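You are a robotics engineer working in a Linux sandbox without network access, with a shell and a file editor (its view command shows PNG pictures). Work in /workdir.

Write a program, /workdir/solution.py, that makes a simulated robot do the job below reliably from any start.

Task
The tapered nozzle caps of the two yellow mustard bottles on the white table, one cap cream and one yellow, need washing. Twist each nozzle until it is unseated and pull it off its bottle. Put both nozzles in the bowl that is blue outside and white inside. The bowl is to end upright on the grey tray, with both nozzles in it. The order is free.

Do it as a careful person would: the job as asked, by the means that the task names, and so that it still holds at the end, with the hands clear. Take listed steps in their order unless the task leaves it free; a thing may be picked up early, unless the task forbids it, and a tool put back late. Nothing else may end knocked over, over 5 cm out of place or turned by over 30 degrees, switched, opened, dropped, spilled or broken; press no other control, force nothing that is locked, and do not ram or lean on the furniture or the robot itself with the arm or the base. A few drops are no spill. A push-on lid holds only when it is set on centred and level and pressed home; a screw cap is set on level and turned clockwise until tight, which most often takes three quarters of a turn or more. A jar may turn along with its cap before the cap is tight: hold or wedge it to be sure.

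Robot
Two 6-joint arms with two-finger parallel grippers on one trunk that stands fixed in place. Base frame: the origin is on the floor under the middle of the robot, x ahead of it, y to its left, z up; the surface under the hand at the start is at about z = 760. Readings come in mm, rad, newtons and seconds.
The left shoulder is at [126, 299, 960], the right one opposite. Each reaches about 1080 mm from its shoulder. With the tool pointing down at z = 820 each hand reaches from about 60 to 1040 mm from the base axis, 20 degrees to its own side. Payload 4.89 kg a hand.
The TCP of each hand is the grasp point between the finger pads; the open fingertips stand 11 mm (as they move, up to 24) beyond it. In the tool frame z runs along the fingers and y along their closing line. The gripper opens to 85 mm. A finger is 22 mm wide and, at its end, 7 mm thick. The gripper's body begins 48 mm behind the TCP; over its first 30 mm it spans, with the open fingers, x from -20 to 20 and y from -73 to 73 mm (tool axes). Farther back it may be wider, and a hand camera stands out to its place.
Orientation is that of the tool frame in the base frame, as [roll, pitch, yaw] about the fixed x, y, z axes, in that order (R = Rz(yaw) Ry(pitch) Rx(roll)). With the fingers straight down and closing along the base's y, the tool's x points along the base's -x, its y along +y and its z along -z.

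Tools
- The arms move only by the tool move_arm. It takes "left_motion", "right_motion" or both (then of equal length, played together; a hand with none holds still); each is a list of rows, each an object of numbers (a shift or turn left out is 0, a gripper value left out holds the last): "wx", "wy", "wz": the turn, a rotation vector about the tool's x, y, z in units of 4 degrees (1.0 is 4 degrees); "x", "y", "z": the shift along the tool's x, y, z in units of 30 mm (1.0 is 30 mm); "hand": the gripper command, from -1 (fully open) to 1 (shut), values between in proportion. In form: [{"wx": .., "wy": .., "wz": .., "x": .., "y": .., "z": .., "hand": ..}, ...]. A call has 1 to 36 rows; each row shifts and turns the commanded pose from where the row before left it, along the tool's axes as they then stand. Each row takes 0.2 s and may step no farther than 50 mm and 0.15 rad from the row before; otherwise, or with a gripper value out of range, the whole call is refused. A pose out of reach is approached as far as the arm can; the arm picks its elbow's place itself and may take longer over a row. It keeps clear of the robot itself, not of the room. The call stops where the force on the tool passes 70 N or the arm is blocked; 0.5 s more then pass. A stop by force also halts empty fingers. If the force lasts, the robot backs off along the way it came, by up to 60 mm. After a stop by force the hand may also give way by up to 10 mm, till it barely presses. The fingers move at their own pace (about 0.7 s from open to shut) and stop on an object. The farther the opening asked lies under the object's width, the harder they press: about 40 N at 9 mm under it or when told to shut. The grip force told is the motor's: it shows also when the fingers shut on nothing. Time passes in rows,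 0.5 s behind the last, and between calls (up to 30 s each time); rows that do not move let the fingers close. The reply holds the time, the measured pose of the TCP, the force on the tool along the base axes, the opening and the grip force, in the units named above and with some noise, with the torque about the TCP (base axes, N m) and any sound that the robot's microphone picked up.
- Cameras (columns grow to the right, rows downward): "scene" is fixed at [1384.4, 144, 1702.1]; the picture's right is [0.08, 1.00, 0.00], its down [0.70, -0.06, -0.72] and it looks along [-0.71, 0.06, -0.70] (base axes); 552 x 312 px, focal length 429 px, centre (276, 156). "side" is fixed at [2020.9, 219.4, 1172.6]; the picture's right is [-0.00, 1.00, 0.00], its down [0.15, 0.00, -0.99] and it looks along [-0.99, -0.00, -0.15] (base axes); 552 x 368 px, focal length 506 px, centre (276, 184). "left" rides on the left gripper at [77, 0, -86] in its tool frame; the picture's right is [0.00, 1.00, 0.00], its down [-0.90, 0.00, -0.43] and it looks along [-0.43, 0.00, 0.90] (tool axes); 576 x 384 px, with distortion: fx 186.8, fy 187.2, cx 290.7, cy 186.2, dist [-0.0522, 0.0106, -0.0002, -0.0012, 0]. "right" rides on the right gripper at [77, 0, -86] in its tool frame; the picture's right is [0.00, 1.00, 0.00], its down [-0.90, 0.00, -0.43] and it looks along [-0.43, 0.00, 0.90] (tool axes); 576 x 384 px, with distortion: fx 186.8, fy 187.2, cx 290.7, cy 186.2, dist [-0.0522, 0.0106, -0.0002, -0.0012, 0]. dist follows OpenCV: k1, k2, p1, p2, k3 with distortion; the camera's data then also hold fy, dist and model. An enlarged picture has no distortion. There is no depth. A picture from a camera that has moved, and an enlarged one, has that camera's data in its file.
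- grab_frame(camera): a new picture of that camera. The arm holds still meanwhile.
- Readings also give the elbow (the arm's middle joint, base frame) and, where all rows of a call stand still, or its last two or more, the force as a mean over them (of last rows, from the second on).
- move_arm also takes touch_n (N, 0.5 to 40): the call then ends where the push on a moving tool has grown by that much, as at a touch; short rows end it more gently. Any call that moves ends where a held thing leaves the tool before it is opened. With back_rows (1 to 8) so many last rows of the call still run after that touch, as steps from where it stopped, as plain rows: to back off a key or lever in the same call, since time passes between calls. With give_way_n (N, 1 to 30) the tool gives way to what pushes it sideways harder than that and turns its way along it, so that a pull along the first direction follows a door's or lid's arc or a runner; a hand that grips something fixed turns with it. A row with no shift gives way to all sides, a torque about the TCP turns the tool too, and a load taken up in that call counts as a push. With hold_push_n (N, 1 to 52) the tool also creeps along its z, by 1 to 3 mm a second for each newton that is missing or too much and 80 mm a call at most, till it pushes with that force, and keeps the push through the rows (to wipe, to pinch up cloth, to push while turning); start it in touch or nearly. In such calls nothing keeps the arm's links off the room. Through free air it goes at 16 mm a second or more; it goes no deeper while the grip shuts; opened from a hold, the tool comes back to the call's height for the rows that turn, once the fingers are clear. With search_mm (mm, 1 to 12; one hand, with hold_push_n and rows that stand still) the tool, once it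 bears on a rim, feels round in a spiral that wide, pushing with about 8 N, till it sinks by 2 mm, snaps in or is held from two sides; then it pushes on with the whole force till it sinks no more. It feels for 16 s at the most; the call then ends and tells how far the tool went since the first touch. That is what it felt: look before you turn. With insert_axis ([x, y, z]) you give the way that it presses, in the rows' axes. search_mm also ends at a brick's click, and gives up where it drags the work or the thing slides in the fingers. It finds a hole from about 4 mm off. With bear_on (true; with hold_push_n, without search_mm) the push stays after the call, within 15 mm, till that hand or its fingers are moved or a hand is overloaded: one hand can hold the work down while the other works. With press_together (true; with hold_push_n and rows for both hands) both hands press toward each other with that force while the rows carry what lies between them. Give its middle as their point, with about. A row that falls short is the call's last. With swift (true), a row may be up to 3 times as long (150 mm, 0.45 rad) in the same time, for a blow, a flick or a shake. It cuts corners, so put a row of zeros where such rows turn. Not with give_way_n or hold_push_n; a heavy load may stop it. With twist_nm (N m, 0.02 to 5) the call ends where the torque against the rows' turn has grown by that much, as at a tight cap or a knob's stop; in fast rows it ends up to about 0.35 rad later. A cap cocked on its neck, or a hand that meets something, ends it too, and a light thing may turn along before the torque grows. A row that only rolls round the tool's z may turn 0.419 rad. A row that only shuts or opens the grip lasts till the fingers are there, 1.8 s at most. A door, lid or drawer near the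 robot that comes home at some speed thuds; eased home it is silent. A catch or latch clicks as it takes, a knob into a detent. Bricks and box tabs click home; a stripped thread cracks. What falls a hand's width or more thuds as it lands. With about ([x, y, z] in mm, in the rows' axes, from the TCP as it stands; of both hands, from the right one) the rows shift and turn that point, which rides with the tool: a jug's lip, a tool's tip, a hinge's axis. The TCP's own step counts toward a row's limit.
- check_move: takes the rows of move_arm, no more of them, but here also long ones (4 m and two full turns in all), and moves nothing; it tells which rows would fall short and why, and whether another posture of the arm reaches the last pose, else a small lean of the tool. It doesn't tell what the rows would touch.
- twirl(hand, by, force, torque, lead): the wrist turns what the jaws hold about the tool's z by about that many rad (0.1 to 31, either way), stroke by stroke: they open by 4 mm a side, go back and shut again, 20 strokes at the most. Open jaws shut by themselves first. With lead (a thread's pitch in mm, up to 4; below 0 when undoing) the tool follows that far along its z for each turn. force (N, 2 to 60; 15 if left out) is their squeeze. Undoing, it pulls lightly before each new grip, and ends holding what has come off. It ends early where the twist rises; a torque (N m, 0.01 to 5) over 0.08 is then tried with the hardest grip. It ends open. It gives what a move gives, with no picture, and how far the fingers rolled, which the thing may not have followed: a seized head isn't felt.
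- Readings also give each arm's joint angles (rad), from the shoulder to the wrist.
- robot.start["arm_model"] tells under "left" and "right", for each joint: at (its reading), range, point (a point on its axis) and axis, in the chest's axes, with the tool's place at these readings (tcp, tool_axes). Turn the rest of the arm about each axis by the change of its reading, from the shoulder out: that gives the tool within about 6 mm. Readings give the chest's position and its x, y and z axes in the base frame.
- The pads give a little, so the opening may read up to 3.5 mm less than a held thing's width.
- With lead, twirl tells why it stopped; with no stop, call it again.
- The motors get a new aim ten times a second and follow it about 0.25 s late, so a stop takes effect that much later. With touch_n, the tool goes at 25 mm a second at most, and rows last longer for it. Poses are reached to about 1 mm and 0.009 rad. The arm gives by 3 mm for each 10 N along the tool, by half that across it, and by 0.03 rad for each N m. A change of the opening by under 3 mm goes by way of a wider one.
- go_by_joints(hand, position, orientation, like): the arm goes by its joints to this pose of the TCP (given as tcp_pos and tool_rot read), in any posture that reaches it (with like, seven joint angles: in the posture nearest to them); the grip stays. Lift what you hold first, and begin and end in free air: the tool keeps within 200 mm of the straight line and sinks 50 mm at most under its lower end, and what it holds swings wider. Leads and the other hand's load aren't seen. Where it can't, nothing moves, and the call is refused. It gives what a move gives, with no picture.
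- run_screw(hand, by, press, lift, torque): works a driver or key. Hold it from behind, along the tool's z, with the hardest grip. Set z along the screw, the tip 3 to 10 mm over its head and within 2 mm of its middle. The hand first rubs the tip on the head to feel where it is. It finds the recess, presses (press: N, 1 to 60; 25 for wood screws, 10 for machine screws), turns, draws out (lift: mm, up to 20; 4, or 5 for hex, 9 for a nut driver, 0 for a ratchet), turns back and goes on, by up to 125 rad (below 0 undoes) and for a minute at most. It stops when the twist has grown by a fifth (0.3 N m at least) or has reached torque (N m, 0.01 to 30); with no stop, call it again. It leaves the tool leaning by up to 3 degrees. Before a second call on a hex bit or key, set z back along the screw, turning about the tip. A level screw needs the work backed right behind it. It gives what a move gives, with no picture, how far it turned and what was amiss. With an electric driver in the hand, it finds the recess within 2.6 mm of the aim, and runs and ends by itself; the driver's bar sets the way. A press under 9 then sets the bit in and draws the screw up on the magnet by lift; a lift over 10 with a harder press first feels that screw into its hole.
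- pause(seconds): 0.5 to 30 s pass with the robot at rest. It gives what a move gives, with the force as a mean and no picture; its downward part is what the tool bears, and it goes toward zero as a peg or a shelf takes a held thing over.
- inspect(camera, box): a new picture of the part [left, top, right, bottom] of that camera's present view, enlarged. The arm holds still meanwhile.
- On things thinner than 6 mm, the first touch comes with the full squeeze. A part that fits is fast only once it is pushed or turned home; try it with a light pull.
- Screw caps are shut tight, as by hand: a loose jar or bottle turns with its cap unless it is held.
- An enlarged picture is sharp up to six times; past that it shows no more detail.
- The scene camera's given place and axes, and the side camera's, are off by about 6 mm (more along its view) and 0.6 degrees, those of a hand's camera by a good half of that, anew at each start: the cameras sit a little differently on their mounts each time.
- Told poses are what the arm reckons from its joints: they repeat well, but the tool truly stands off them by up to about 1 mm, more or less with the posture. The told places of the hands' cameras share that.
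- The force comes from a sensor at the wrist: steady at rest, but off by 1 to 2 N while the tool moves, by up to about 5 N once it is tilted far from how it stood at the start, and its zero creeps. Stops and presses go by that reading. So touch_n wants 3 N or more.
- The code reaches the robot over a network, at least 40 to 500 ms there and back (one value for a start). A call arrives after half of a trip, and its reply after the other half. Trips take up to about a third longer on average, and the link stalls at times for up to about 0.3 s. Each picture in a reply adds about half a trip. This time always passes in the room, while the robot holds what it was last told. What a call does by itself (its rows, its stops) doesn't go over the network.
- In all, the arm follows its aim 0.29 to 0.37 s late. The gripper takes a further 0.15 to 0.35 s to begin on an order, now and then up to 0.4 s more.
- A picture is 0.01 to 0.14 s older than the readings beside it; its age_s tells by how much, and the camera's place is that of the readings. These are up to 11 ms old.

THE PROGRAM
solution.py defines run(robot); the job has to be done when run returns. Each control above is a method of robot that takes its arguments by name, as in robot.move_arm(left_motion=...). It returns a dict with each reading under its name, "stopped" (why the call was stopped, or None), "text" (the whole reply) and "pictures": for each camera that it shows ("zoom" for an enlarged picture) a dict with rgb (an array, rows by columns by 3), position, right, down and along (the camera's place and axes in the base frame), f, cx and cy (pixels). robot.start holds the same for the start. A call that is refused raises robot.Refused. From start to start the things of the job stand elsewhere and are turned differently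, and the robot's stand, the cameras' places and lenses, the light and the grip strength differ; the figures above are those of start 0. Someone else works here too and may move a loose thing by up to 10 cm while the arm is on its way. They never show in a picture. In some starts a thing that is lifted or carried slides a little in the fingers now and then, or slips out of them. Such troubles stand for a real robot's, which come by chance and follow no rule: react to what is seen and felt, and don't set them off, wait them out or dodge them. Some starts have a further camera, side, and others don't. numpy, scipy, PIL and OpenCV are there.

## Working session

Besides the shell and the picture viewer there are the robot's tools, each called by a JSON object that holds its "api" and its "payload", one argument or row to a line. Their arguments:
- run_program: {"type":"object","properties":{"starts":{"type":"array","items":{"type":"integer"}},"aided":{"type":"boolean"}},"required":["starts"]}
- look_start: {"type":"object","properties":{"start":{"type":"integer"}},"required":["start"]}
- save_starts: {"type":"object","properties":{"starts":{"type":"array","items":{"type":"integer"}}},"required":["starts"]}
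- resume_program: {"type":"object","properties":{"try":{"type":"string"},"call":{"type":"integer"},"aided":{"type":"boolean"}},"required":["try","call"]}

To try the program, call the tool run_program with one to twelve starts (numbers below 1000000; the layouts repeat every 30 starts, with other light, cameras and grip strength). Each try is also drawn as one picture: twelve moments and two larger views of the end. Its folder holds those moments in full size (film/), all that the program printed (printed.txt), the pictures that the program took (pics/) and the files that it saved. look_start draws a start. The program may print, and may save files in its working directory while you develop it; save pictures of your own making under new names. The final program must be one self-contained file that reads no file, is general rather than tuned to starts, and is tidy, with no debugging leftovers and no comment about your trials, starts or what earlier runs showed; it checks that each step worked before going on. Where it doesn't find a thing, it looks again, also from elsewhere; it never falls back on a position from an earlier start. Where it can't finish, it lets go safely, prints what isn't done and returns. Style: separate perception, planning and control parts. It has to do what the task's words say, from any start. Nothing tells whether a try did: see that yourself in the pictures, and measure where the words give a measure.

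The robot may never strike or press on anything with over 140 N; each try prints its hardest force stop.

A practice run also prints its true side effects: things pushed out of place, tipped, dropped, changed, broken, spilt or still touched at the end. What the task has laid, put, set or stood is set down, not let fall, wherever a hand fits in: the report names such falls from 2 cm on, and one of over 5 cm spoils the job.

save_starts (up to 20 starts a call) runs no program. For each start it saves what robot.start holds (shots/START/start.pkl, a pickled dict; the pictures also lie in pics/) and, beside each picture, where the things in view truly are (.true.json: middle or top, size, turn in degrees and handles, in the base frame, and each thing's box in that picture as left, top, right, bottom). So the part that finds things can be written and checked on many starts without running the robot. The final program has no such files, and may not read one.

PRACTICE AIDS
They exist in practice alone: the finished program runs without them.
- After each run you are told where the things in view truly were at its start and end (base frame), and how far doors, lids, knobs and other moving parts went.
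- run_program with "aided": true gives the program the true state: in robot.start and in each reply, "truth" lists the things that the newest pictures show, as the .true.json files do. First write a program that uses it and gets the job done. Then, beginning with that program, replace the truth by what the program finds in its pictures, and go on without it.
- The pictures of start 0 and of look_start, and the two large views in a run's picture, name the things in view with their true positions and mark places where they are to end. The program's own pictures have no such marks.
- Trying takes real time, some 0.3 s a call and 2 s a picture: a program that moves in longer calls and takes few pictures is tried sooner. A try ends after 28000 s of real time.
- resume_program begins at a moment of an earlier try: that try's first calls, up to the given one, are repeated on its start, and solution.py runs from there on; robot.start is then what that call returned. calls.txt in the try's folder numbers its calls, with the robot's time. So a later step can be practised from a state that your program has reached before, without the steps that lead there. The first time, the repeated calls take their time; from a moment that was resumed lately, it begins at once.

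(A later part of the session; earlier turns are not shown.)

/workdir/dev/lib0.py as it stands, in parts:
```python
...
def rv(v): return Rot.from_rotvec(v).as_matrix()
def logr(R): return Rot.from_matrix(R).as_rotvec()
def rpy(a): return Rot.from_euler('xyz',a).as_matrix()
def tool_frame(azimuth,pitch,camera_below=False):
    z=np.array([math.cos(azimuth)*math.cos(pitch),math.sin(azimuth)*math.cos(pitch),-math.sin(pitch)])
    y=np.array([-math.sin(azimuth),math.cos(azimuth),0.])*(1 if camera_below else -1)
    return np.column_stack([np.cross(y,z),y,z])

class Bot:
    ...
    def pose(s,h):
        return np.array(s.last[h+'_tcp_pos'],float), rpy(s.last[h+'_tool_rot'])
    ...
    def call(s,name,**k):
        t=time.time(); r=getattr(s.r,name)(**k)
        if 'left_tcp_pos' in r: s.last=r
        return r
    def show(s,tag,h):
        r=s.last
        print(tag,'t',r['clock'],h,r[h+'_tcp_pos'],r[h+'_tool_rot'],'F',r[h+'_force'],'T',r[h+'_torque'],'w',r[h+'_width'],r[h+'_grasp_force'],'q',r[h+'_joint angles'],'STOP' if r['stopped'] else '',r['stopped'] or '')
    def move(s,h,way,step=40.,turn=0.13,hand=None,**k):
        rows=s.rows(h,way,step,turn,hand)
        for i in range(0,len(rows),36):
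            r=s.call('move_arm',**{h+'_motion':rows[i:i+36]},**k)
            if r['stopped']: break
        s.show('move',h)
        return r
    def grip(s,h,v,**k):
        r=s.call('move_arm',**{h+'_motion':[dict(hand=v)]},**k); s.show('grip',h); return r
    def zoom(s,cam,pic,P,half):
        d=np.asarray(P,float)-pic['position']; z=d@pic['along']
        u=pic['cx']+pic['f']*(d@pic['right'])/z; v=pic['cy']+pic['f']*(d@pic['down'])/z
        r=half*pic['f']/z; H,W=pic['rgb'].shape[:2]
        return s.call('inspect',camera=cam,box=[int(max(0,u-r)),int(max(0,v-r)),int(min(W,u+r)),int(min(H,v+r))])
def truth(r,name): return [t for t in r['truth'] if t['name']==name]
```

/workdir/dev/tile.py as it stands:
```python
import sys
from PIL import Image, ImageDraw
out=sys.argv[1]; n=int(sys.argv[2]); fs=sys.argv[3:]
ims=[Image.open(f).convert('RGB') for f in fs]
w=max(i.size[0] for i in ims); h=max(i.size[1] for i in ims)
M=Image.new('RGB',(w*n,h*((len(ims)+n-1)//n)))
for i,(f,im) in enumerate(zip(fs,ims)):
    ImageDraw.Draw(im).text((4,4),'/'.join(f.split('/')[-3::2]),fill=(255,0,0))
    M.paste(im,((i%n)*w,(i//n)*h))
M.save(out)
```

```bash
cd /workdir; cat > dev/kin0.py <<'E'

def Rx(a): c,s=math.cos(a),math.sin(a); return np.array([[1,0,0],[0,c,-s],[0,s,c]])
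def Ry(a): c,s=math.cos(a),math.sin(a); return np.array([[c,0,s],[0,1,0],[-s,0,c]])
def Rz(a): c,s=math.cos(a),math.sin(a); return np.array([[c,-s,0],[s,c,0],[0,0,1]])
def wrap(a): return (a+math.pi)%(2*math.pi)-math.pi
R0=np.array([[-1.,0,0],[0,0,1],[0,1,0]])
LO=np.array([-2.967,-1.658,0.035,-1.152,-2.967,-3.054]); HI=np.array([2.967,1.955,2.862,4.765,2.967,3.054])
class Arm:
    def __init__(s,h):
        s.M=np.diag([1.,1. if h=='right' else -1.,1.]); s.B=np.array([60.,-420.,960.])
    def fk(s,q):
        A=Rz(q[0]); phi=q[1]+q[2]-q[3]
        W=425*np.array([math.sin(q[1]),0,math.cos(q[1])])+392*np.array([math.sin(q[1]+q[2]),0,math.cos(q[1]+q[2])])+[0,134,0]+100*Ry(phi)[:,0]
        R=A@Ry(phi)@Rx(-q[4])@Ry(q[5])@R0
        return s.M@(s.B+A@W+242*R[:,2]), s.M@R@s.M
    def ik(s,p,R):
        p=s.M@p; R=s.M@R@s.M; W=p-242*R[:,2]-s.B
        d=math.hypot(W[0],W[1])
        if d<140: return None
        q1=math.atan2(W[1],W[0])-math.asin(134/d)
        A=Rz(q1); W=A.T@W; L=A.T@R; z=L[:,2]
        q5=math.acos(np.clip(z[1],-1,1)); phi=math.atan2(-z[0],-z[2])
        r=W[0]-100*math.cos(phi); h=W[2]+100*math.sin(phi)
        c=(r*r+h*h-425**2-392**2)/(2*425*392)
        if abs(c)>1: return None
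        q3=math.acos(c); q2=math.atan2(r,h)-math.atan2(392*math.sin(q3),425+392*c)
        Y=(Ry(phi)@Rx(-q5)).T@L@R0.T
        q=np.array([q1,q2,q3,q2+q3-phi,q5,math.atan2(Y[0,2],Y[0,0])])
        return q if (q>LO).all() and (q<HI).all() else None
E
cat > dev/k1.py <<'E'
import json,glob
exec(open('dev/lib0.py').read()); exec(open('dev/kin0.py').read())
np.set_printoptions(precision=3,suppress=True,linewidth=160)
d=pickle.load(open('shots/9/start.pkl','rb'))
for h in ('left','right'):
    a=Arm(h); q=np.delete(d[h+'_joint angles'],2); p,R=a.fk(q); print(p,d[h+'_tcp_pos'],logr(R.T@rpy(d[h+'_tool_rot'])),q,a.ik(p,R))
L=Arm('left')
for s in range(30):
    th={t['name']:t for f in glob.glob(f'shots/{s}/pics/*.true.json') for t in json.load(open(f))['things']}
    line=f'{s:2d} '
    for n in ('honey mustard bottle','mustard bottle'):
        t=th[n]; c=np.array(t['centre']); line+=f' {c[:2]}'
        for e in (0,180):
            az=wrap(math.radians(t['yaw']+e)); best=None
            for dl in (0,5,-5,10,-10,15,-15,20,-20):
                R=tool_frame(az+math.radians(dl),math.radians(30),True)
                q=L.ik(c+[0,0,15]-10*R[:,2],R)
                if q is not None and q[2]>0.25: best=dl; break
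            line+=f' az{math.degrees(az):5.0f}:'+(f'{best:3d} q3={q[2]:.2f}' if best is not None else ' --        ')
    print(line)
E
python3 dev/k1.py
cat > dev/e2.py <<'E'

def run(robot):
    b=Bot(robot); st=robot.start
    hb=truth(st,'honey mustard bottle')[0]
    c=np.array(hb['centre'],float); az=math.radians(hb['yaw'])
    def tt():
        r=b.call('check_move',left_motion=[dict(x=0.01)])
        print('   ',[(t['name'][:6],t['centre'],t['yaw'],t['tilt']) for t in r['truth'] if 'centre' in t and np.hypot(*(t['centre']-c)[:2])<60])
    R=tool_frame(az,math.radians(30),True); u=np.array([math.cos(az),math.sin(az),0])
    g=np.array([c[0],c[1],852])-14*u
    b.move('left',[(g-200*R[:,2]+[0,0,40],R)])
    b.move('left',[(g-200*R[:,2],R)])
    r=b.call('grab_frame',camera='left'); b.zoom('left',r['pictures']['left'],c+[0,0,15],110)
    b.move('left',[(g-90*R[:,2],R)])
    r=b.call('grab_frame',camera='left')
    b.move('left',[(g,R)],touch_n=6)
    r=b.call('grab_frame',camera='left')
    b.grip('left',1); tt()
    D=tool_frame(math.radians(60),math.pi/2,True)
    b.move('right',[([c[0],c[1],1060],D)])
    b.move('right',[([c[0],c[1],980],D)])
    r=b.call('grab_frame',camera='right')
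    b.move('right',[([c[0],c[1],933],D)],touch_n=6)
    b.grip('right',1); print(b.last['text']); tt()
    b.zoom('side',st['pictures']['side'],c+[0,0,100],200)
    for i in range(14):
        p,Rr=b.pose('right')
        r=b.move('right',[(p,rv([0,0,0.175])@Rr)],turn=0.06)
        print('    L',r['left_force'],r['left_torque'],[l for l in r['text'].split('\n') if not l.startswith(('left_','right_','chest','clock'))])
        tt()
    p,Rr=b.pose('right')
    r=b.move('right',[(p+[0,0,30],Rr)],step=2,touch_n=15); print(r['text']); tt()
    b.zoom('side',st['pictures']['side'],c+[0,0,100],100)
E
cat dev/lib0.py dev/kin0.py dev/e2.py > solution.py
```

```text
[ 155.797  797.705 1170.368] [155.9, 797.5, 1170.6] [-0.001 -0.001  0.   ] [-1.672 -0.293  1.747  1.452  1.573 -1.67 ] [-1.672 -0.293  1.747  1.452  1.573 -1.67 ]
[ 472.641   32.556 1154.07 ] [472.8, 32.8, 1154.0] [-0.001  0.    -0.001] [0.611 0.253 1.255 1.508 1.571 0.611] [0.611 0.253 1.255 1.508 1.571 0.611]
 0  [609. 627.] az  102:  0 q3=1.89 az  -78:  0 q3=1.55 [912. 320.] az   90:  0 q3=0.30 az  -90:  0 q3=0.73
 1  [473. 309.] az   23:  0 q3=2.64 az -157:  0 q3=1.64 [838. 246.] az   90:  0 q3=0.64 az  -90:  0 q3=1.19
 2  [591. 546.] az   58:  0 q3=2.29 az -122:  0 q3=1.26 [912. 260.] az   90:-10 q3=0.53 az  -90:  0 q3=0.80
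 3  [659. 361.] az   77:  0 q3=1.83 az -103:  0 q3=1.52 [962. 330.] az   90:-10 q3=0.31 az  -90:  5 q3=0.52
 4  [404. 675.] az  116:  0 q3=2.33 az  -64:  0 q3=1.98 [862. 442.] az   90:  0 q3=1.00 az  -90:  0 q3=0.81
 5  [585. 573.] az  178:  0 q3=1.08 az   -2:  0 q3=2.51 [912. 229.] az   90:-10 q3=0.36 az  -90:  0 q3=0.82
 6  [525. 444.] az   -8:  0 q3=2.76 az  172:  0 q3=1.40 [912. 241.] az   90:-10 q3=0.43 az  -90:  0 q3=0.82
 7  [471. 363.] az   23:  0 q3=2.72 az -157:  5 q3=1.67 [843. 196.] az   90:  0 q3=0.30 az  -90:  0 q3=1.19
 8  [504. 535.] az   74:  0 q3=2.42 az -106:  0 q3=1.70 [927. 196.] az   90:-20 q3=0.50 az  -90:  0 q3=0.74
 9  [534. 797.] az -150:  0 q3=0.70 az   30:  0 q3=2.35 [912. 432.] az   90:  0 q3=0.69 az  -90:  0 q3=0.47
10  [541. 608.] az  112:  0 q3=1.97 az  -68:  0 q3=1.88 [912. 388.] az   90:  0 q3=0.59 az  -90:  0 q3=0.60
11  [487. 559.] az   19:  0 q3=2.79 az -161:  0 q3=1.45 [912. 358.] az   90:  0 q3=0.49 az  -90:  0 q3=0.66
12  [520. 671.] az -100:  0 q3=1.41 az   80:  0 q3=2.31 [962. 406.] az   90: -5 q3=0.36 az  -90:  5 q3=0.28
13  [472. 463.] az -144:  5 q3=1.66 az   36:  0 q3=2.73 [912. 336.] az   90:  0 q3=0.40 az  -90:  0 q3=0.70
14  [580. 541.] az  -51:  0 q3=2.19 az  129:  0 q3=1.57 [962. 395.] az   90: -5 q3=0.32 az  -90:  5 q3=0.33
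15  [457. 349.] az  -86:  0 q3=2.31 az   94:  0 q3=2.09 [862. 134.] az   90:-15 q3=0.50 az  -90:  0 q3=1.10
16  [491. 360.] az -143:  0 q3=1.66 az   37:  0 q3=2.57 [862. 296.] az   90:  0 q3=0.67 az  -90:  0 q3=1.04
17  [506. 651.] az  147:  0 q3=1.63 az  -33:  0 q3=2.31 [912. 302.] az   90: -5 q3=0.49 az  -90:  0 q3=0.75
18  [484. 524.] az  -80:  0 q3=2.03 az  100:  0 q3=2.23 [862. 291.] az   90:  0 q3=0.65 az  -90:  0 q3=1.04
19  [530. 712.] az   33:  0 q3=2.49 az -147: -5 q3=1.00 [912. 340.] az   90:  0 q3=0.42 az  -90:  0 q3=0.70
20  [495. 569.] az -106:  0 q3=1.66 az   74:  0 q3=2.45 [912. 229.] az   90:-10 q3=0.36 az  -90:  0 q3=0.82
21  [483. 478.] az   47:  0 q3=2.63 az -133:  0 q3=1.65 [815. 196.] az   90:  0 q3=0.57 az  -90:  0 q3=1.31
22  [587. 132.] az -125:  0 q3=1.54 az   55:  0 q3=1.82 [962. 127.] az   90: --         az  -90:  0 q3=0.45
23  [553. 543.] az  -48:  0 q3=2.28 az  132:  0 q3=1.63 [912. 392.] az   90:  0 q3=0.60 az  -90:  0 q3=0.59
24  [558. 323.] az   29:  0 q3=2.43 az -151:  0 q3=1.37 [912. 271.] az   90: -5 q3=0.32 az  -90:  0 q3=0.79
25  [539. 320.] az   -9:  0 q3=2.67 az  171: -5 q3=1.29 [912. 162.] az   90:-20 q3=0.46 az  -90:  0 q3=0.84
26  [483. 688.] az -164:  0 q3=1.28 az   16:  0 q3=2.65 [912. 382.] az   90:  0 q3=0.57 az  -90:  0 q3=0.61
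27  [494. 697.] az -168:  0 q3=1.24 az   12:  0 q3=2.60 [912. 376.] az   90:  0 q3=0.55 az  -90:  0 q3=0.63
28  [495. 546.] az   88:  0 q3=2.34 az  -92:  0 q3=1.84 [912. 233.] az   90:-10 q3=0.38 az  -90:  0 q3=0.82
29  [542. 574.] az -148:-15 q3=1.22 az   32:  0 q3=2.58 [962. 393.] az   90: -5 q3=0.31 az  -90:  5 q3=0.34
```

{"api": "run_program", "payload": {
  "starts": [22],
  "aided": true
}}

```text
start 22: the program ran to its end; ended at 55 s after 48 calls; force stops 0; side effects: mustard honey is still touched; mustard honey/cap is still touched; picture: runs/004_start22/film.png
truly, at the start (base frame, mm): honey mustard bottle middle [587.0, 132.0, 840.0], turned -125.0 degrees; nozzle cap middle [587.0, 132.0, 929.0], turned -125.0 degrees; bowl top [609.0, -47.0, 768.0], turned -168.0 degrees; mustard bottle middle [962.0, 127.0, 843.0], turned 90.0 degrees; nozzle cap middle [962.0, 127.0, 932.0], turned 90.0 degrees; cereal bowl middle [609.0, -47.0, 794.0], turned -168.0 degrees; object tray middle [650.0, -379.0, 771.0], turned 0.0 degrees
truly, at the end (base frame, mm): honey mustard bottle middle [587.0, 132.0, 842.0], turned -125.0 degrees; nozzle cap middle [587.0, 132.0, 932.0], turned 16.0 degrees; bowl top [609.0, -47.0, 768.0], turned -168.0 degrees; mustard bottle middle [962.0, 127.0, 843.0], turned 90.0 degrees; nozzle cap middle [962.0, 127.0, 932.0], turned 90.0 degrees; cereal bowl middle [609.0, -47.0, 794.0], turned -168.0 degrees; object tray middle [650.0, -379.0, 771.0], turned 0.0 degrees; marker board middle [955.0, 120.0, 761.0], turned -2.0 degrees
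nozzle', [587.0, 132.0, 930.0], -14.0, 0)]
move t 48.2 right [587.5, 131.8, 934.3] [-3.142, 0.0, 0.002] F [-0.8, 0.1, 3.9] T [-0.07, -0.04, -0.04] w 36.7 44.8 q [0.632, 0.703, 0.0, 1.147, 1.85, 1.571, -2.513]  
    L [1.0, 1.7, -1.5] [-0.37, 0.07, -0.03] ["right joints allow a turn about the tool's z of: [5.585, -0.524]"]
    [('honey ', [587.0, 132.0, 840.0], -125.0, 0), ('nozzle', [587.0, 132.0, 930.0], -4.0, 0)]
move t 50.0 right [587.5, 131.8, 934.4] [-3.142, 0.0, 0.176] F [-0.6, 0.0, 3.3] T [-0.04, -0.02, -0.05] w 36.7 45.3 q [0.632, 0.703, 0.0, 1.147, 1.848, 1.571, -2.686]  
    L [0.8, 1.4, -1.8] [-0.34, 0.07, 0.08] ["right joints allow a turn about the tool's z of: [5.76, -0.349]"]
    [('honey ', [587.0, 132.0, 840.0], -125.0, 0), ('nozzle', [587.0, 132.0, 930.0], 6.0, 0)]
move t 51.8 right [587.5, 131.8, 934.5] [-3.141, 0.0, 0.353] F [-0.3, 0.2, 5.6] T [-0.12, 0.07, -0.04] w 36.7 44.7 q [0.632, 0.703, 0.0, 1.147, 1.85, 1.571, -2.862]  
    L [1.1, 2.1, -1.9] [-0.42, 0.1, -0.04] ["right joints allow a turn about the tool's z of: [5.934, -0.175]"]
    [('honey ', [587.0, 132.0, 840.0], -125.0, 0), ('nozzle', [587.0, 132.0, 930.0], 16.0, 0)]
move t 54.3 right [587.8, 131.7, 936.7] [-3.14, 0.0, 0.353] F [-0.2, 0.1, -2.9] T [-0.06, 0.11, -0.02] w 36.7 44.6 q [0.63, 0.7, 0.0, 1.143, 1.845, 1.569, -2.864] STOP stopped in row 7 (right hand): the force on the tool changed by as much as was asked; the commanded pose now lies on the row's line, as far along as the tool got
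clock: 54.3
left_tcp_pos: [595.4, 143.1, 854.2]
left_tool_rot: [3.133, 1.049, 0.953]
left_force: [1.0, 2.5, -2.3]
left_torque: [-0.42, 0.11, -0.01]
left_width: 54.0
left_grasp_force: 45.4
left_joint angles: [-0.045, 0.691, 0.0, 1.538, 1.415, 0.812, -2.569]
left_elbow: [330.9, 425.0, 1287.1]
right_tcp_pos: [587.8, 131.7, 936.7]
right_tool_rot: [-3.14, 0.0, 0.353]
right_force: [-0.2, 0.1, -2.9]
right_torque: [-0.06, 0.11, -0.02]
right_width: 36.7
right_grasp_force: 44.6
right_joint angles: [0.63, 0.7, 0.0, 1.143, 1.845, 1.569, -2.864]
right_elbow: [277.0, -252.9, 1284.9]
right joints allow a turn about the tool's z of: [5.934, -0.175]
chest position: [0.1, 0.2, 959.9]
chest axes: [[1.0, 0.0, -0.0001], [0.0, 1.0, 0.0], [0.0001, 0.0, 1.0]]
stopped in row 7 (right hand): the force on the tool changed by as much as was asked; the commanded pose now lies on the row's line, as far along as the tool got
    [('honey ', [587.0, 132.0, 842.0], -125.0, 0), ('nozzle', [587.0, 132.0, 933.0], 16.0, 0)]
```

```bash
cd /workdir/runs/004_start22; cat calls.txt | tr '\n' ';'; grep -v -E '^(right_|chest|left_)' printed.txt | sed -e 's/ q \[[^]]*\]//' -e 's/right joints allow a turn about the tool.s z of//' | cut -c1-200; cd ../..; P=runs/004_start22/pics; ls $P/*.png; python3 dev/tile.py dev/t.png 3 $(ls $P/*.png | grep -v 000_)
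```

```text
1 4.5 s move_arm;2 5.8 s move_arm;3 6.0 s grab_frame;4 6.4 s inspect;5 8.0 s move_arm;6 8.2 s grab_frame;7 12.9 s move_arm;8 13.2 s grab_frame;9 15.7 s move_arm;10 16.0 s check_move;11 18.7 s move_arm;12 20.4 s move_arm;13 20.7 s grab_frame;14 23.6 s move_arm;15 26.3 s move_arm;16 26.5 s check_move;17 26.7 s inspect;18 28.4 s move_arm;19 28.6 s check_move;20 30.1 s move_arm;21 30.4 s check_move;22 31.9 s move_arm;23 32.2 s check_move;24 33.7 s move_arm;25 33.9 s check_move;26 35.5 s move_arm;27 35.8 s check_move;28 37.3 s move_arm;29 37.5 s check_move;30 39.1 s move_arm;31 39.4 s check_move;32 41.0 s move_arm;33 41.3 s check_move;34 42.8 s move_arm;35 43.0 s check_move;36 44.5 s move_arm;37 44.8 s check_move;38 46.3 s move_arm;39 46.7 s check_move;40 48.2 s move_arm;41 48.5 s check_move;42 50.0 s move_arm;43 50.3 s check_move;44 51.8 s move_arm;45 52.1 s check_move;46 54.3 s move_arm;47 54.5 s check_move;48 54.8 s inspect;move t 4.5 left [693.8, 285.1, 992.3] [3.138, 1.049, 0.96] F [0.5, 1.9, -1.4] T [-0.32, 0.15, 0.02] w 85.3 0.2  
move t 5.8 left [694.1, 285.1, 951.9] [-3.138, 1.047, 0.958] F [0.7, 2.0, -1.1] T [-0.29, 0.12, -0.01] w 85.3 0.1  
move t 8.0 left [640.0, 208.0, 897.3] [-3.133, 1.051, 0.969] F [0.4, 1.9, -1.4] T [-0.33, 0.15, 0.03] w 85.3 0.1  
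move t 12.9 left [595.5, 143.1, 851.8] [3.137, 1.047, 0.956] F [0.3, 2.3, -1.6] T [-0.38, 0.14, 0.07] w 85.3 0.1  
grip t 15.7 left [595.3, 143.3, 851.9] [3.133, 1.047, 0.952] F [0.1, 2.7, -1.3] T [-0.37, 0.1, 0.04] w 54.0 45.0  
    [('honey ', [587.0, 132.0, 840.0], -125.0, 0), ('nozzle', [587.0, 132.0, 929.0], -125.0, 0)]
move t 18.7 right [586.7, 132.5, 1060.5] [-3.136, -0.005, -2.094] F [-0.2, 0.2, 0.1] T [-0.01, -0.01, -0.02] w 85.3 0.0  
move t 20.4 right [586.8, 132.4, 980.2] [3.136, 0.003, -2.096] F [-0.1, 0.2, 0.5] T [-0.03, 0.02, 0.02] w 85.3 0.1  
move t 23.6 right [587.3, 131.9, 932.7] [3.141, 0.003, -2.096] F [-0.9, 0.1, 0.8] T [-0.01, -0.1, 0.01] w 85.3 0.1  
grip t 26.3 right [587.3, 131.9, 932.8] [3.141, 0.002, -2.096] F [-0.2, 0.0, 0.8] T [-0.04, -0.02, 0.01] w 36.4 45.3  
clock: 26.3
: [3.491, -2.618]
    [('honey ', [587.0, 132.0, 840.0], -125.0, 0), ('nozzle', [587.0, 132.0, 929.0], -125.0, 0)]
move t 28.4 right [587.5, 131.6, 932.9] [3.138, 0.0, -1.93] F [0.3, 0.7, 0.3] T [-0.09, 0.08, -0.43] w 36.4 45.0  
    L [-0.5, 1.7, -1.5] [-0.38, 0.09, 0.39] [": [3.665, -2.443]"]
    [('honey ', [587.0, 132.0, 840.0], -124.0, 0), ('nozzle', [587.0, 132.0, 929.0], -116.0, 0)]
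move t 30.1 right [587.5, 131.7, 933.0] [-3.142, 0.002, -1.75] F [0.0, 0.2, 1.1] T [0.04, -0.04, -0.23] w 36.4 44.7  
    L [-0.1, 2.0, -1.6] [-0.38, 0.07, 0.29] [": [3.84, -2.269]"]
    [('honey ', [587.0, 132.0, 840.0], -124.0, 0), ('nozzle', [587.0, 132.0, 929.0], -105.0, 0)]
move t 31.9 right [587.5, 131.8, 933.1] [3.142, 0.002, -1.569] F [0.1, 0.7, 1.1] T [-0.06, -0.01, -0.03] w 36.4 44.6  
    L [0.6, 2.0, -1.2] [-0.36, 0.01, 0.13] [": [4.014, -2.094]"]
    [('honey ', [587.0, 132.0, 840.0], -125.0, 0), ('nozzle', [587.0, 132.0, 929.0], -95.0, 0)]
move t 33.7 right [587.5, 131.9, 933.2] [-3.14, 0.002, -1.398] F [-0.7, 0.3, 3.1] T [-0.05, -0.05, -0.04] w 36.4 45.1  
    L [0.8, 2.6, -1.4] [-0.41, 0.03, 0.17] [": [4.189, -1.92]"]
    [('honey ', [587.0, 132.0, 840.0], -125.0, 0), ('nozzle', [587.0, 132.0, 929.0], -85.0, 0)]
move t 35.5 right [587.5, 131.9, 933.5] [3.142, 0.002, -1.22] F [0.0, 0.3, 3.3] T [-0.05, 0.06, -0.03] w 36.4 44.7  
    L [0.9, 1.5, -1.5] [-0.3, 0.04, 0.06] [": [4.363, -1.745]"]
    [('honey ', [587.0, 132.0, 840.0], -125.0, 0), ('nozzle', [587.0, 132.0, 929.0], -74.0, 0)]
move t 37.3 right [587.5, 131.9, 933.6] [-3.141, 0.002, -1.044] F [-0.5, 0.1, 3.3] T [-0.04, -0.05, -0.02] w 36.7 45.3  
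    L [0.9, 1.8, -1.3] [-0.33, 0.05, 0.03] [": [4.538, -1.571]"]
    [('honey ', [587.0, 132.0, 840.0], -125.0, 0), ('nozzle', [587.0, 132.0, 929.0], -64.0, 0)]
move t 39.1 right [587.5, 131.8, 933.7] [-3.141, 0.002, -0.873] F [0.3, -0.2, 4.2] T [0.0, 0.1, -0.04] w 36.7 44.9  
    L [0.7, 1.7, -1.4] [-0.32, 0.03, -0.02] [": [4.712, -1.396]"]
    [('honey ', [587.0, 132.0, 840.0], -125.0, 0), ('nozzle', [587.0, 132.0, 930.0], -54.0, 0)]
move t 41.0 right [587.5, 131.8, 933.8] [-3.141, 0.002, -0.693] F [0.0, 0.7, 2.7] T [-0.1, 0.02, -0.05] w 36.7 44.7  
    L [1.1, 1.8, -1.6] [-0.43, 0.12, 0.05] [": [4.887, -1.222]"]
    [('honey ', [587.0, 132.0, 840.0], -125.0, 0), ('nozzle', [587.0, 132.0, 930.0], -44.0, 0)]
move t 42.8 right [587.5, 131.8, 933.9] [3.142, 0.002, -0.522] F [-0.7, 0.6, 3.0] T [-0.05, -0.04, -0.07] w 36.7 44.9  
    L [1.0, 2.4, -1.5] [-0.4, 0.09, 0.15] [": [5.061, -1.047]"]
    [('honey ', [587.0, 132.0, 840.0], -125.0, 0), ('nozzle', [587.0, 132.0, 930.0], -34.0, 0)]
move t 44.5 right [587.5, 131.9, 934.0] [-3.142, 0.002, -0.344] F [-0.1, 0.5, 3.2] T [-0.08, 0.05, -0.02] w 36.7 44.7  
    L [1.0, 1.9, -1.5] [-0.38, 0.05, 0.12] [": [5.236, -0.873]"]
    [('honey ', [587.0, 132.0, 840.0], -125.0, 0), ('nozzle', [587.0, 132.0, 930.0], -24.0, 0)]
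move t 46.3 right [587.5, 131.7, 934.1] [-3.141, 0.002, -0.171] F [-0.3, 0.1, 2.5] T [-0.07, 0.0, -0.06] w 36.7 45.2  
    L [0.9, 1.7, -1.7] [-0.37, 0.06, 0.05] [": [5.411, -0.698]"]
    [('honey ', [587.0, 132.0, 840.0], -125.0, 0), ('nozzle', [587.0, 132.0, 930.0], -14.0, 0)]
move t 48.2 right [587.5, 131.8, 934.3] [-3.142, 0.0, 0.002] F [-0.8, 0.1, 3.9] T [-0.07, -0.04, -0.04] w 36.7 44.8  
    L [1.0, 1.7, -1.5] [-0.37, 0.07, -0.03] [": [5.585, -0.524]"]
    [('honey ', [587.0, 132.0, 840.0], -125.0, 0), ('nozzle', [587.0, 132.0, 930.0], -4.0, 0)]
move t 50.0 right [587.5, 131.8, 934.4] [-3.142, 0.0, 0.176] F [-0.6, 0.0, 3.3] T [-0.04, -0.02, -0.05] w 36.7 45.3  
    L [0.8, 1.4, -1.8] [-0.34, 0.07, 0.08] [": [5.76, -0.349]"]
    [('honey ', [587.0, 132.0, 840.0], -125.0, 0), ('nozzle', [587.0, 132.0, 930.0], 6.0, 0)]
move t 51.8 right [587.5, 131.8, 934.5] [-3.141, 0.0, 0.353] F [-0.3, 0.2, 5.6] T [-0.12, 0.07, -0.04] w 36.7 44.7  
    L [1.1, 2.1, -1.9] [-0.42, 0.1, -0.04] [": [5.934, -0.175]"]
    [('honey ', [587.0, 132.0, 840.0], -125.0, 0), ('nozzle', [587.0, 132.0, 930.0], 16.0, 0)]
move t 54.3 right [587.8, 131.7, 936.7] [-3.14, 0.0, 0.353] F [-0.2, 0.1, -2.9] T [-0.06, 0.11, -0.02] w 36.7 44.6 STOP stopped in row 7 (right hand): the force on the tool changed by as much as was a
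clock: 54.3
: [5.934, -0.175]
stopped in row 7 (right hand): the force on the tool changed by as much as was asked; the commanded pose now lies on the row's line, as far along as the tool got
    [('honey ', [587.0, 132.0, 842.0], -125.0, 0), ('nozzle', [587.0, 132.0, 933.0], 16.0, 0)]
runs/004_start22/pics/000_left.png
runs/004_start22/pics/000_right.png
runs/004_start22/pics/000_scene.png
runs/004_start22/pics/000_side.png
runs/004_start22/pics/004_left.png
runs/004_start22/pics/005_zoom.png
runs/004_start22/pics/007_left.png
runs/004_start22/pics/010_left.png
runs/004_start22/pics/016_right.png
runs/004_start22/pics/021_zoom.png
runs/004_start22/pics/057_zoom.png
```

View /workdir/dev/t.png

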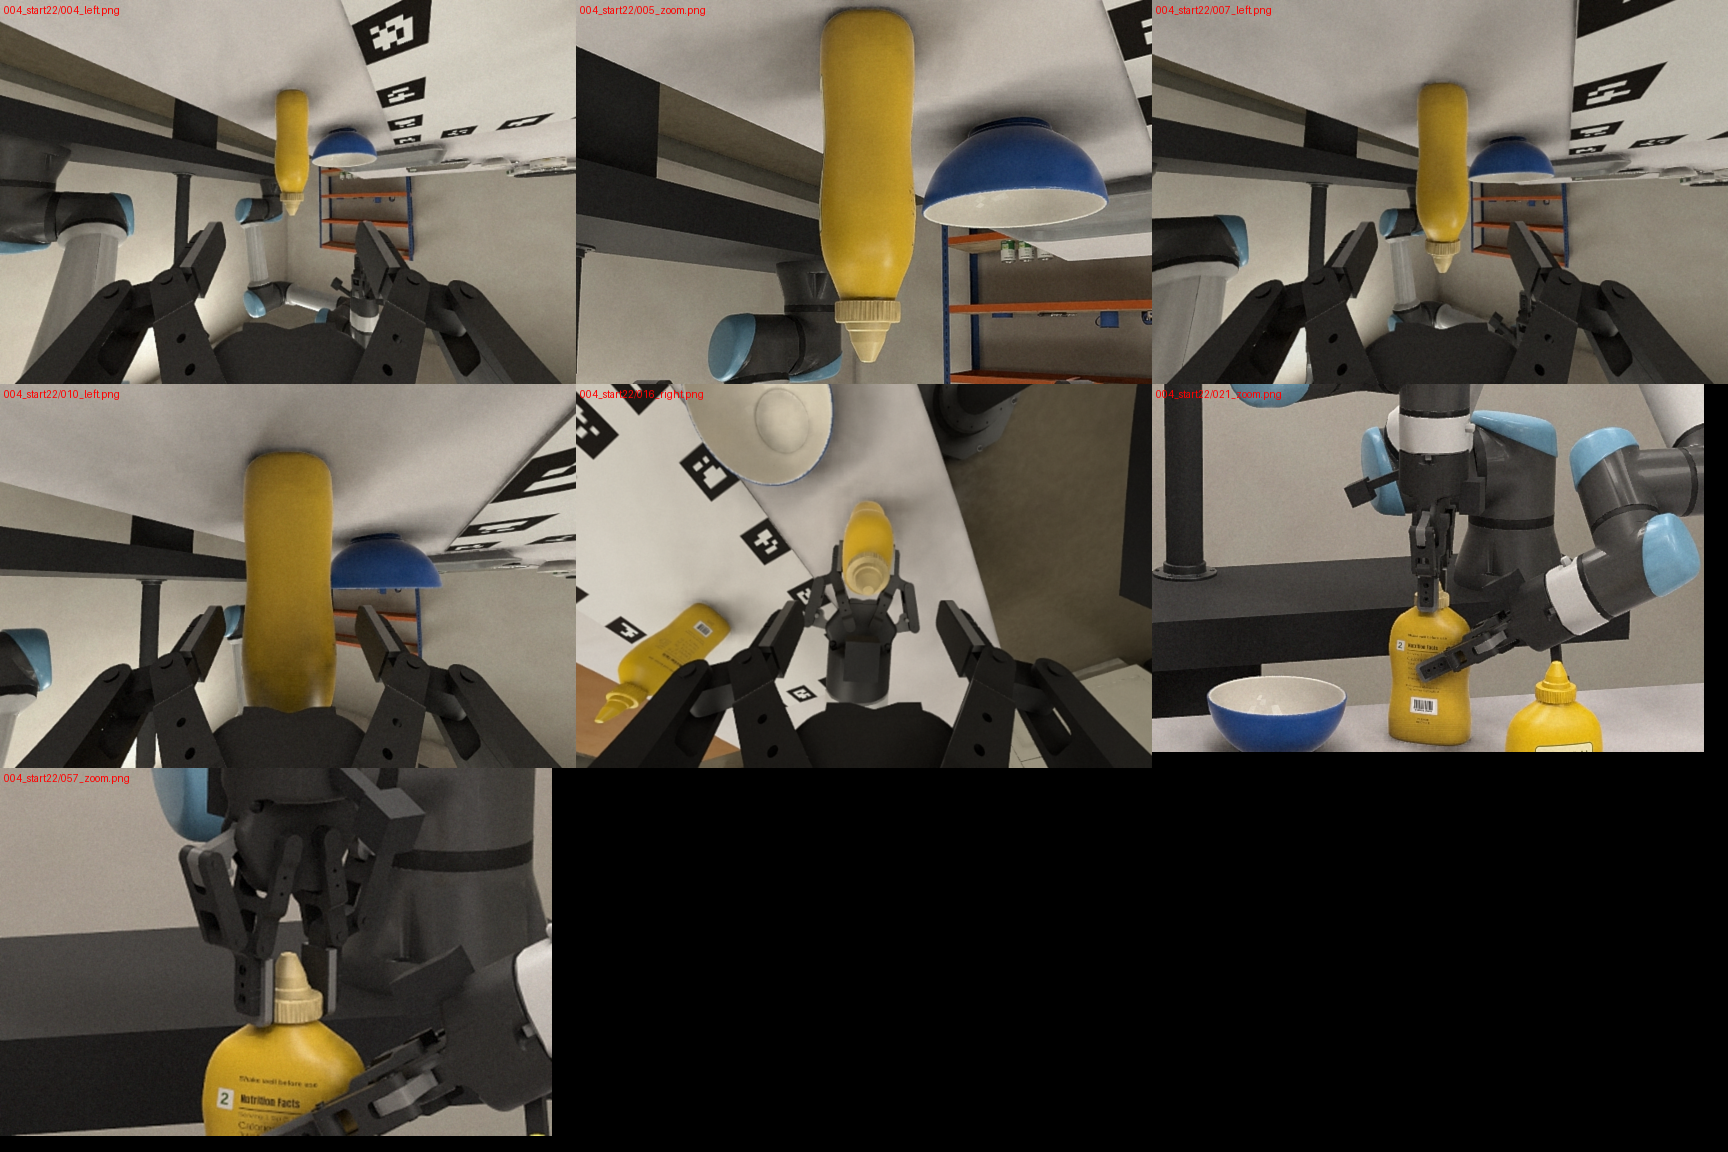

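```bash
cd /workdir; cat > dev/e3.py <<'E'

def run(robot):
    b=Bot(robot); st=robot.start
    c=np.array([587,132,840.])
    def tt():
        r=b.call('check_move',left_motion=[dict(x=0.01)])
        print('   ',[(t['name'][:6],t['centre'],t['yaw'],t['tilt']) for t in r['truth'] if 'centre' in t and np.hypot(*(t['centre']-c)[:2])<60])
    def extra(r): print('   ',[l for l in r['text'].split('\n') if not l.startswith(('left_','right_','chest','clock'))])
    b.call('grab_frame',camera='side')
    b.grip('right',0)
    p,Rr=b.pose('right')
    b.move('right',[(p,rv([0,0,-2.8])@Rr)])
    b.grip('right',1)
    for i in range(8):
        r=b.call('twirl',hand='right',by=-1.57,force=25,lead=-3.5); b.show('twirl','right'); extra(r); tt()
        if r['right_width']<38 and r['right_grasp_force']>5: break
    r=b.call('grab_frame',camera='side')
    b.zoom('side',r['pictures']['side'],c+[0,0,100],100)
    b.call('grab_frame',camera='right')
    p,Rr=b.pose('right')
    r=b.move('right',[(p+[0,0,50],Rr)],step=5,touch_n=6); tt()
    b.call('grab_frame',camera='right')
    b.call('grab_frame',camera='left')
    r=b.call('grab_frame',camera='side')
    b.zoom('side',r['pictures']['side'],c+[0,0,100],100)
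E
cat dev/lib0.py dev/kin0.py dev/e3.py > solution.py
```

```text
(no output)
```

{"api": "resume_program", "payload": {
  "try": "004_start22",
  "call": 44,
  "aided": true
}}

```text
start 22: the program ran to its end; ended at 212 s after 29 calls; force stops 0; side effects: mustard honey is still touched; picture: runs/005_start22/film.png
truly, at the start (base frame, mm): honey mustard bottle middle [587.0, 132.0, 840.0], turned -125.0 degrees; nozzle cap middle [587.0, 132.0, 929.0], turned -125.0 degrees; bowl top [609.0, -47.0, 768.0], turned -168.0 degrees; mustard bottle middle [962.0, 127.0, 843.0], turned 90.0 degrees; nozzle cap middle [962.0, 127.0, 932.0], turned 90.0 degrees; cereal bowl middle [609.0, -47.0, 794.0], turned -168.0 degrees; object tray middle [650.0, -379.0, 771.0], turned 0.0 degrees
truly, at the end (base frame, mm): honey mustard bottle middle [587.0, 131.0, 840.0], turned -125.0 degrees; nozzle cap middle [587.0, 132.0, 933.0], turned 17.0 degrees; bowl top [609.0, -47.0, 768.0], turned -168.0 degrees; mustard bottle middle [962.0, 127.0, 843.0], turned 90.0 degrees; nozzle cap middle [962.0, 127.0, 932.0], turned 90.0 degrees; cereal bowl middle [609.0, -47.0, 794.0], turned -168.0 degrees; object tray middle [650.0, -379.0, 771.0], turned 0.0 degrees; marker board middle [955.0, 120.0, 761.0], turned -2.0 degrees
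132.0, 840.0], -125.0, 0), ('nozzle', [587.0, 132.0, 931.0], 106.0, 0)]
twirl t 85.7 right [587.5, 131.5, 935.1] [3.14, 0.002, -0.346] F [0.8, 0.6, 0.2] T [-0.09, 0.12, 0.01] w 54.4 0.0 q [0.632, 0.703, 0.0, 1.143, 1.845, 1.571, -2.166]  
    ['fingers rolled: -1.571', 'strokes: 2']
    [('honey ', [587.0, 132.0, 840.0], -125.0, 0), ('nozzle', [587.0, 132.0, 932.0], -164.0, 0)]
twirl t 101.5 right [587.2, 131.7, 935.8] [3.14, -0.003, 0.174] F [-0.3, 0.4, 0.6] T [-0.06, -0.03, 0.0] w 54.4 0.1 q [0.632, 0.7, 0.0, 1.148, 1.852, 1.573, -2.684]  
    ['fingers rolled: -1.571', 'strokes: 2']
    [('honey ', [587.0, 132.0, 840.0], -125.0, 0), ('nozzle', [587.0, 132.0, 933.0], -74.0, 0)]
twirl t 126.1 right [587.0, 131.6, 936.5] [3.14, -0.003, -0.346] F [-0.2, 0.4, 0.3] T [-0.06, 0.0, 0.01] w 54.7 0.1 q [0.634, 0.7, 0.0, 1.147, 1.848, 1.574, -2.162]  
    ['fingers rolled: -1.571', 'strokes: 2']
    [('honey ', [587.0, 132.0, 840.0], -125.0, 0), ('nozzle', [587.0, 131.0, 933.0], 16.0, 0)]
twirl t 141.8 right [586.9, 131.8, 936.9] [3.14, -0.003, 0.181] F [0.2, 0.9, -0.5] T [-0.12, 0.04, 0.01] w 54.4 0.1 q [0.634, 0.698, 0.0, 1.148, 1.848, 1.574, -2.69]  
    ['fingers rolled: -1.571', 'strokes: 2']
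    [('honey ', [587.0, 132.0, 840.0], -125.0, 0), ('nozzle', [587.0, 132.0, 933.0], 107.0, 0)]
twirl t 166.1 right [587.0, 131.3, 937.5] [3.14, -0.004, -0.342] F [-0.3, 0.7, 1.0] T [-0.13, -0.03, -0.03] w 54.7 0.1 q [0.634, 0.698, 0.0, 1.147, 1.845, 1.574, -2.166]  
    ['fingers rolled: -1.571', 'strokes: 2']
    [('honey ', [587.0, 132.0, 840.0], -125.0, 0), ('nozzle', [587.0, 131.0, 933.0], -163.0, 0)]
twirl t 182.1 right [586.9, 131.4, 937.6] [3.14, -0.003, 0.183] F [0.4, 0.7, 0.7] T [-0.09, 0.04, 0.0] w 54.4 0.1 q [0.634, 0.698, 0.0, 1.147, 1.847, 1.574, -2.691]  
    ['fingers rolled: -1.571', 'strokes: 2']
    [('honey ', [587.0, 132.0, 840.0], -125.0, 0), ('nozzle', [587.0, 132.0, 933.0], -73.0, 0)]
twirl t 206.4 right [586.9, 131.8, 938.1] [3.14, -0.003, -0.344] F [0.1, 0.1, 0.3] T [-0.01, 0.04, 0.0] w 54.7 0.0 q [0.634, 0.698, 0.0, 1.143, 1.843, 1.574, -2.164]  
    ['fingers rolled: -1.571', 'strokes: 2']
    [('honey ', [587.0, 132.0, 840.0], -125.0, 0), ('nozzle', [587.0, 132.0, 933.0], 17.0, 0)]
move t 210.6 right [586.8, 131.7, 988.0] [3.14, -0.003, -0.344] F [-0.4, 0.2, 0.5] T [-0.04, -0.03, -0.02] w 54.7 0.1 q [0.634, 0.67, 0.0, 1.061, 1.733, 1.574, -2.164]  
    [('honey ', [587.0, 131.0, 840.0], -125.0, 0), ('nozzle', [587.0, 132.0, 933.0], 17.0, 0)]
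```

```bash
cd /workdir; cat runs/005_start22/calls.txt | tail -32 | tr '\n' ';'; head -8 runs/005_start22/printed.txt | cut -c1-250; cat > dev/e4.py <<'E'

def run(robot):
    b=Bot(robot); st=robot.start
    c=np.array([587,132,840.])
    def tt():
        r=b.call('check_move',left_motion=[dict(x=0.01)])
        print('   ',[(t['name'][:6],t['centre'],t['yaw'],t['tilt']) for t in r['truth'] if 'centre' in t and np.hypot(*(t['centre']-c)[:2])<60])
    def extra(r): print('   L',r['left_tcp_pos'],r['left_force'],[l for l in r['text'].split('\n') if not l.startswith(('left_','right_','chest','clock'))])
    r=b.call('grab_frame',camera='side')
    b.grip('right',1); tt()
    for i in range(12):
        r=b.call('move_arm',right_motion=[dict(z=-1.5/30),{},{}]); b.show('pull','right'); extra(r); tt()
    p,Rr=b.pose('right')
    r=b.move('right',[(p+[0,0,50],Rr)],step=5,touch_n=10); tt()
    r=b.call('grab_frame',camera='right')
    b.zoom('right',r['pictures']['right'],b.pose('right')[0],50)
    b.call('grab_frame',camera='left')
    r=b.call('grab_frame',camera='side')
    b.zoom('side',r['pictures']['side'],c+[0,0,100],80)
E
cat dev/lib0.py dev/kin0.py dev/e4.py > solution.py
```

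```text
42 50.0 s move_arm;43 50.3 s check_move;44 51.8 s move_arm;45 52.0 s grab_frame;46 54.1 s move_arm;47 59.5 s move_arm;48 61.2 s move_arm;49 69.2 s twirl;50 69.4 s check_move;51 85.7 s twirl;52 86.0 s check_move;53 101.5 s twirl;54 101.8 s check_move;55 126.1 s twirl;56 126.3 s check_move;57 141.8 s twirl;58 142.0 s check_move;59 166.1 s twirl;60 166.4 s check_move;61 182.1 s twirl;62 182.4 s check_move;63 206.4 s twirl;64 206.6 s check_move;65 206.9 s grab_frame;66 207.2 s inspect;67 207.6 s grab_frame;68 210.6 s move_arm;69 210.9 s check_move;70 211.1 s grab_frame;71 211.5 s grab_frame;72 211.8 s grab_frame;73 212.2 s inspect;grip t 54.1 right [587.4, 131.8, 934.3] [3.141, 0.0, 0.352] F [-0.3, 1.0, 0.6] T [-0.13, 0.0, -0.01] w 42.5 0.2 q [0.632, 0.703, 0.0, 1.147, 1.848, 1.571, -2.864]  
move t 59.5 right [587.7, 132.1, 932.9] [3.14, -0.004, -2.447] F [-0.3, 1.2, 0.4] T [-0.15, -0.02, -0.01] w 42.5 0.1 q [0.632, 0.705, 0.0, 1.145, 1.847, 1.569, -0.065]  
grip t 61.2 right [587.8, 132.1, 932.9] [3.14, -0.002, -2.445] F [0.6, 0.2, 0.4] T [-0.11, -0.04, 0.01] w 36.4 46.4 q [0.632, 0.705, 0.0, 1.145, 1.848, 1.569, -0.065]  
twirl t 69.2 right [587.6, 132.2, 933.8] [3.14, -0.002, -0.874] F [-0.1, 1.2, 0.6] T [-0.19, 0.0, 0.0] w 54.4 0.0 q [0.632, 0.705, 0.0, 1.145, 1.848, 1.573, -1.634]  
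    ['fingers rolled: -1.571', 'strokes: 2']
    [('honey ', [587.0, 132.0, 840.0], -125.0, 0), ('nozzle', [587.0, 132.0, 931.0], 106.0, 0)]
twirl t 85.7 right [587.5, 131.5, 935.1] [3.14, 0.002, -0.346] F [0.8, 0.6, 0.2] T [-0.09, 0.12, 0.01] w 54.4 0.0 q [0.632, 0.703, 0.0, 1.143, 1.845, 1.571, -2.166]  
    ['fingers rolled: -1.571', 'strokes: 2']
```

{"api": "resume_program", "payload": {
  "try": "005_start22",
  "call": 56,
  "aided": true
}}

```text
start 22: the program ran to its end; ended at 156 s after 34 calls; force stops 0; side effects: mustard honey is still touched; mustard honey/cap is still touched; picture: runs/006_start22/film.png
truly, at the start (base frame, mm): honey mustard bottle middle [587.0, 132.0, 840.0], turned -125.0 degrees; nozzle cap middle [587.0, 132.0, 929.0], turned -125.0 degrees; bowl top [609.0, -47.0, 768.0], turned -168.0 degrees; mustard bottle middle [962.0, 127.0, 843.0], turned 90.0 degrees; nozzle cap middle [962.0, 127.0, 932.0], turned 90.0 degrees; cereal bowl middle [609.0, -47.0, 794.0], turned -168.0 degrees; object tray middle [650.0, -379.0, 771.0], turned 0.0 degrees
truly, at the end (base frame, mm): honey mustard bottle middle [587.0, 132.0, 840.0], turned -125.0 degrees; nozzle cap middle [587.0, 132.0, 1001.0], turned 16.0 degrees; bowl top [609.0, -47.0, 768.0], turned -168.0 degrees; mustard bottle middle [962.0, 127.0, 843.0], turned 90.0 degrees; nozzle cap middle [962.0, 127.0, 932.0], turned 90.0 degrees; cereal bowl middle [609.0, -47.0, 794.0], turned -168.0 degrees; object tray middle [650.0, -379.0, 771.0], turned 0.0 degrees; marker board middle [955.0, 120.0, 761.0], turned -2.0 degrees
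46.5] [3.14, -0.003, -0.346] F [0.0, 0.6, -0.1] T [-0.08, 0.02, 0.01] w 36.7 45.7 q [0.634, 0.693, 0.0, 1.131, 1.826, 1.574, -2.162]  
   L [595.2, 143.1, 851.7] [0.5, 2.1, -1.2] ["right joints allow a turn about the tool's z of: [5.061, -0.873]"]
    [('honey ', [587.0, 132.0, 840.0], -125.0, 0), ('nozzle', [587.0, 132.0, 943.0], 16.0, 0)]
pull t 143.2 right [586.8, 131.9, 948.6] [3.14, -0.003, -0.346] F [0.3, 0.1, 0.4] T [-0.01, 0.06, -0.01] w 36.7 45.4 q [0.634, 0.691, 0.0, 1.129, 1.822, 1.574, -2.162]  
   L [595.2, 143.1, 851.7] [0.4, 2.1, -1.5] ["right joints allow a turn about the tool's z of: [5.061, -0.873]"]
    [('honey ', [587.0, 132.0, 840.0], -125.0, 0), ('nozzle', [587.0, 132.0, 945.0], 16.0, 0)]
pull t 144.9 right [586.9, 131.7, 949.5] [3.14, -0.003, -0.346] F [-0.1, 0.5, -0.5] T [-0.08, -0.02, -0.01] w 36.7 45.5 q [0.634, 0.691, 0.0, 1.127, 1.819, 1.574, -2.162]  
   L [595.2, 143.1, 851.7] [0.2, 1.9, -1.5] ["right joints allow a turn about the tool's z of: [5.061, -0.873]"]
    [('honey ', [587.0, 132.0, 840.0], -125.0, 0), ('nozzle', [587.0, 132.0, 946.0], 16.0, 0)]
pull t 146.7 right [586.9, 131.8, 951.5] [3.14, -0.003, -0.346] F [-0.1, 0.7, 0.1] T [-0.1, 0.0, -0.02] w 36.7 45.4 q [0.634, 0.689, 0.0, 1.124, 1.815, 1.574, -2.162]  
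   L [595.2, 143.1, 851.7] [0.5, 1.9, -1.3] ["right joints allow a turn about the tool's z of: [5.061, -0.873]"]
    [('honey ', [587.0, 132.0, 840.0], -125.0, 0), ('nozzle', [587.0, 132.0, 948.0], 16.0, 0)]
pull t 148.5 right [586.7, 131.5, 952.9] [3.14, -0.003, -0.346] F [0.0, 0.6, 0.4] T [-0.09, 0.04, 0.0] w 36.7 45.7 q [0.634, 0.689, 0.0, 1.122, 1.812, 1.574, -2.162]  
   L [595.2, 143.1, 851.7] [0.6, 1.9, -1.5] ["right joints allow a turn about the tool's z of: [5.061, -0.873]"]
    [('honey ', [587.0, 132.0, 840.0], -125.0, 0), ('nozzle', [587.0, 132.0, 949.0], 16.0, 0)]
pull t 150.3 right [587.1, 131.9, 954.4] [3.14, -0.003, -0.346] F [0.1, 1.0, 0.0] T [-0.15, 0.05, -0.02] w 36.7 45.5 q [0.634, 0.688, 0.0, 1.119, 1.808, 1.574, -2.162]  
   L [595.2, 143.0, 851.7] [0.7, 2.1, -1.4] ["right joints allow a turn about the tool's z of: [5.061, -0.873]"]
    [('honey ', [587.0, 132.0, 840.0], -125.0, 0), ('nozzle', [587.0, 132.0, 951.0], 16.0, 0)]
move t 153.4 right [586.7, 131.8, 1004.2] [3.14, -0.003, -0.346] F [-0.2, 0.7, 0.3] T [-0.1, -0.02, -0.01] w 36.7 45.2 q [0.634, 0.665, 0.0, 1.03, 1.695, 1.574, -2.162]  
    [('honey ', [587.0, 132.0, 840.0], -125.0, 0), ('nozzle', [587.0, 132.0, 1001.0], 16.0, 0)]
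```

```bash
cd /workdir; head -12 runs/006_start22/printed.txt | cut -c1-150;  P=runs/006_start22/pics; python3 dev/tile.py dev/t.png 2 $(ls $P/*.png | tail -5 | grep -v side)
```

```text
grip t 128.9 right [586.9, 131.4, 936.4] [3.14, -0.003, -0.346] F [0.3, 0.9, 0.6] T [-0.12, 0.07, -0.01] w 36.7 46.1 q [0.634, 0.7, 0.0, 1.147, 1.848,
    [('honey ', [587.0, 132.0, 840.0], -125.0, 0), ('nozzle', [587.0, 132.0, 933.0], 16.0, 0)]
pull t 130.8 right [587.0, 131.7, 938.1] [3.14, -0.003, -0.346] F [0.3, 0.7, -0.4] T [-0.12, 0.05, -0.01] w 36.7 45.2 q [0.634, 0.698, 0.0, 1.145, 1.8
   L [595.2, 143.1, 851.7] [1.1, 2.3, -1.4] ["right joints allow a turn about the tool's z of: [5.061, -0.873]"]
    [('honey ', [587.0, 132.0, 840.0], -125.0, 0), ('nozzle', [587.0, 132.0, 934.0], 16.0, 0)]
pull t 132.6 right [586.9, 131.7, 938.9] [3.14, -0.003, -0.346] F [0.1, 1.0, -0.1] T [-0.12, 0.02, 0.0] w 36.7 46.0 q [0.634, 0.698, 0.0, 1.143, 1.843
   L [595.2, 143.1, 851.7] [1.1, 2.1, -1.4] ["right joints allow a turn about the tool's z of: [5.061, -0.873]"]
    [('honey ', [587.0, 132.0, 840.0], -125.0, 0), ('nozzle', [587.0, 132.0, 935.0], 16.0, 0)]
pull t 134.3 right [587.1, 131.6, 941.1] [3.14, -0.003, -0.346] F [0.6, 1.0, -0.4] T [-0.12, 0.1, 0.0] w 36.7 45.4 q [0.634, 0.696, 0.0, 1.14, 1.838, 
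   L [595.2, 143.1, 851.7] [0.9, 1.8, -1.5] ["right joints allow a turn about the tool's z of: [5.061, -0.873]"]
    [('honey ', [587.0, 132.0, 840.0], -125.0, 0), ('nozzle', [587.0, 132.0, 937.0], 16.0, 0)]
pull t 136.0 right [586.9, 131.4, 942.1] [3.14, -0.003, -0.346] F [-0.2, 0.7, 0.2] T [-0.09, -0.01, 0.02] w 36.7 45.5 q [0.634, 0.696, 0.0, 1.138, 1.8
```

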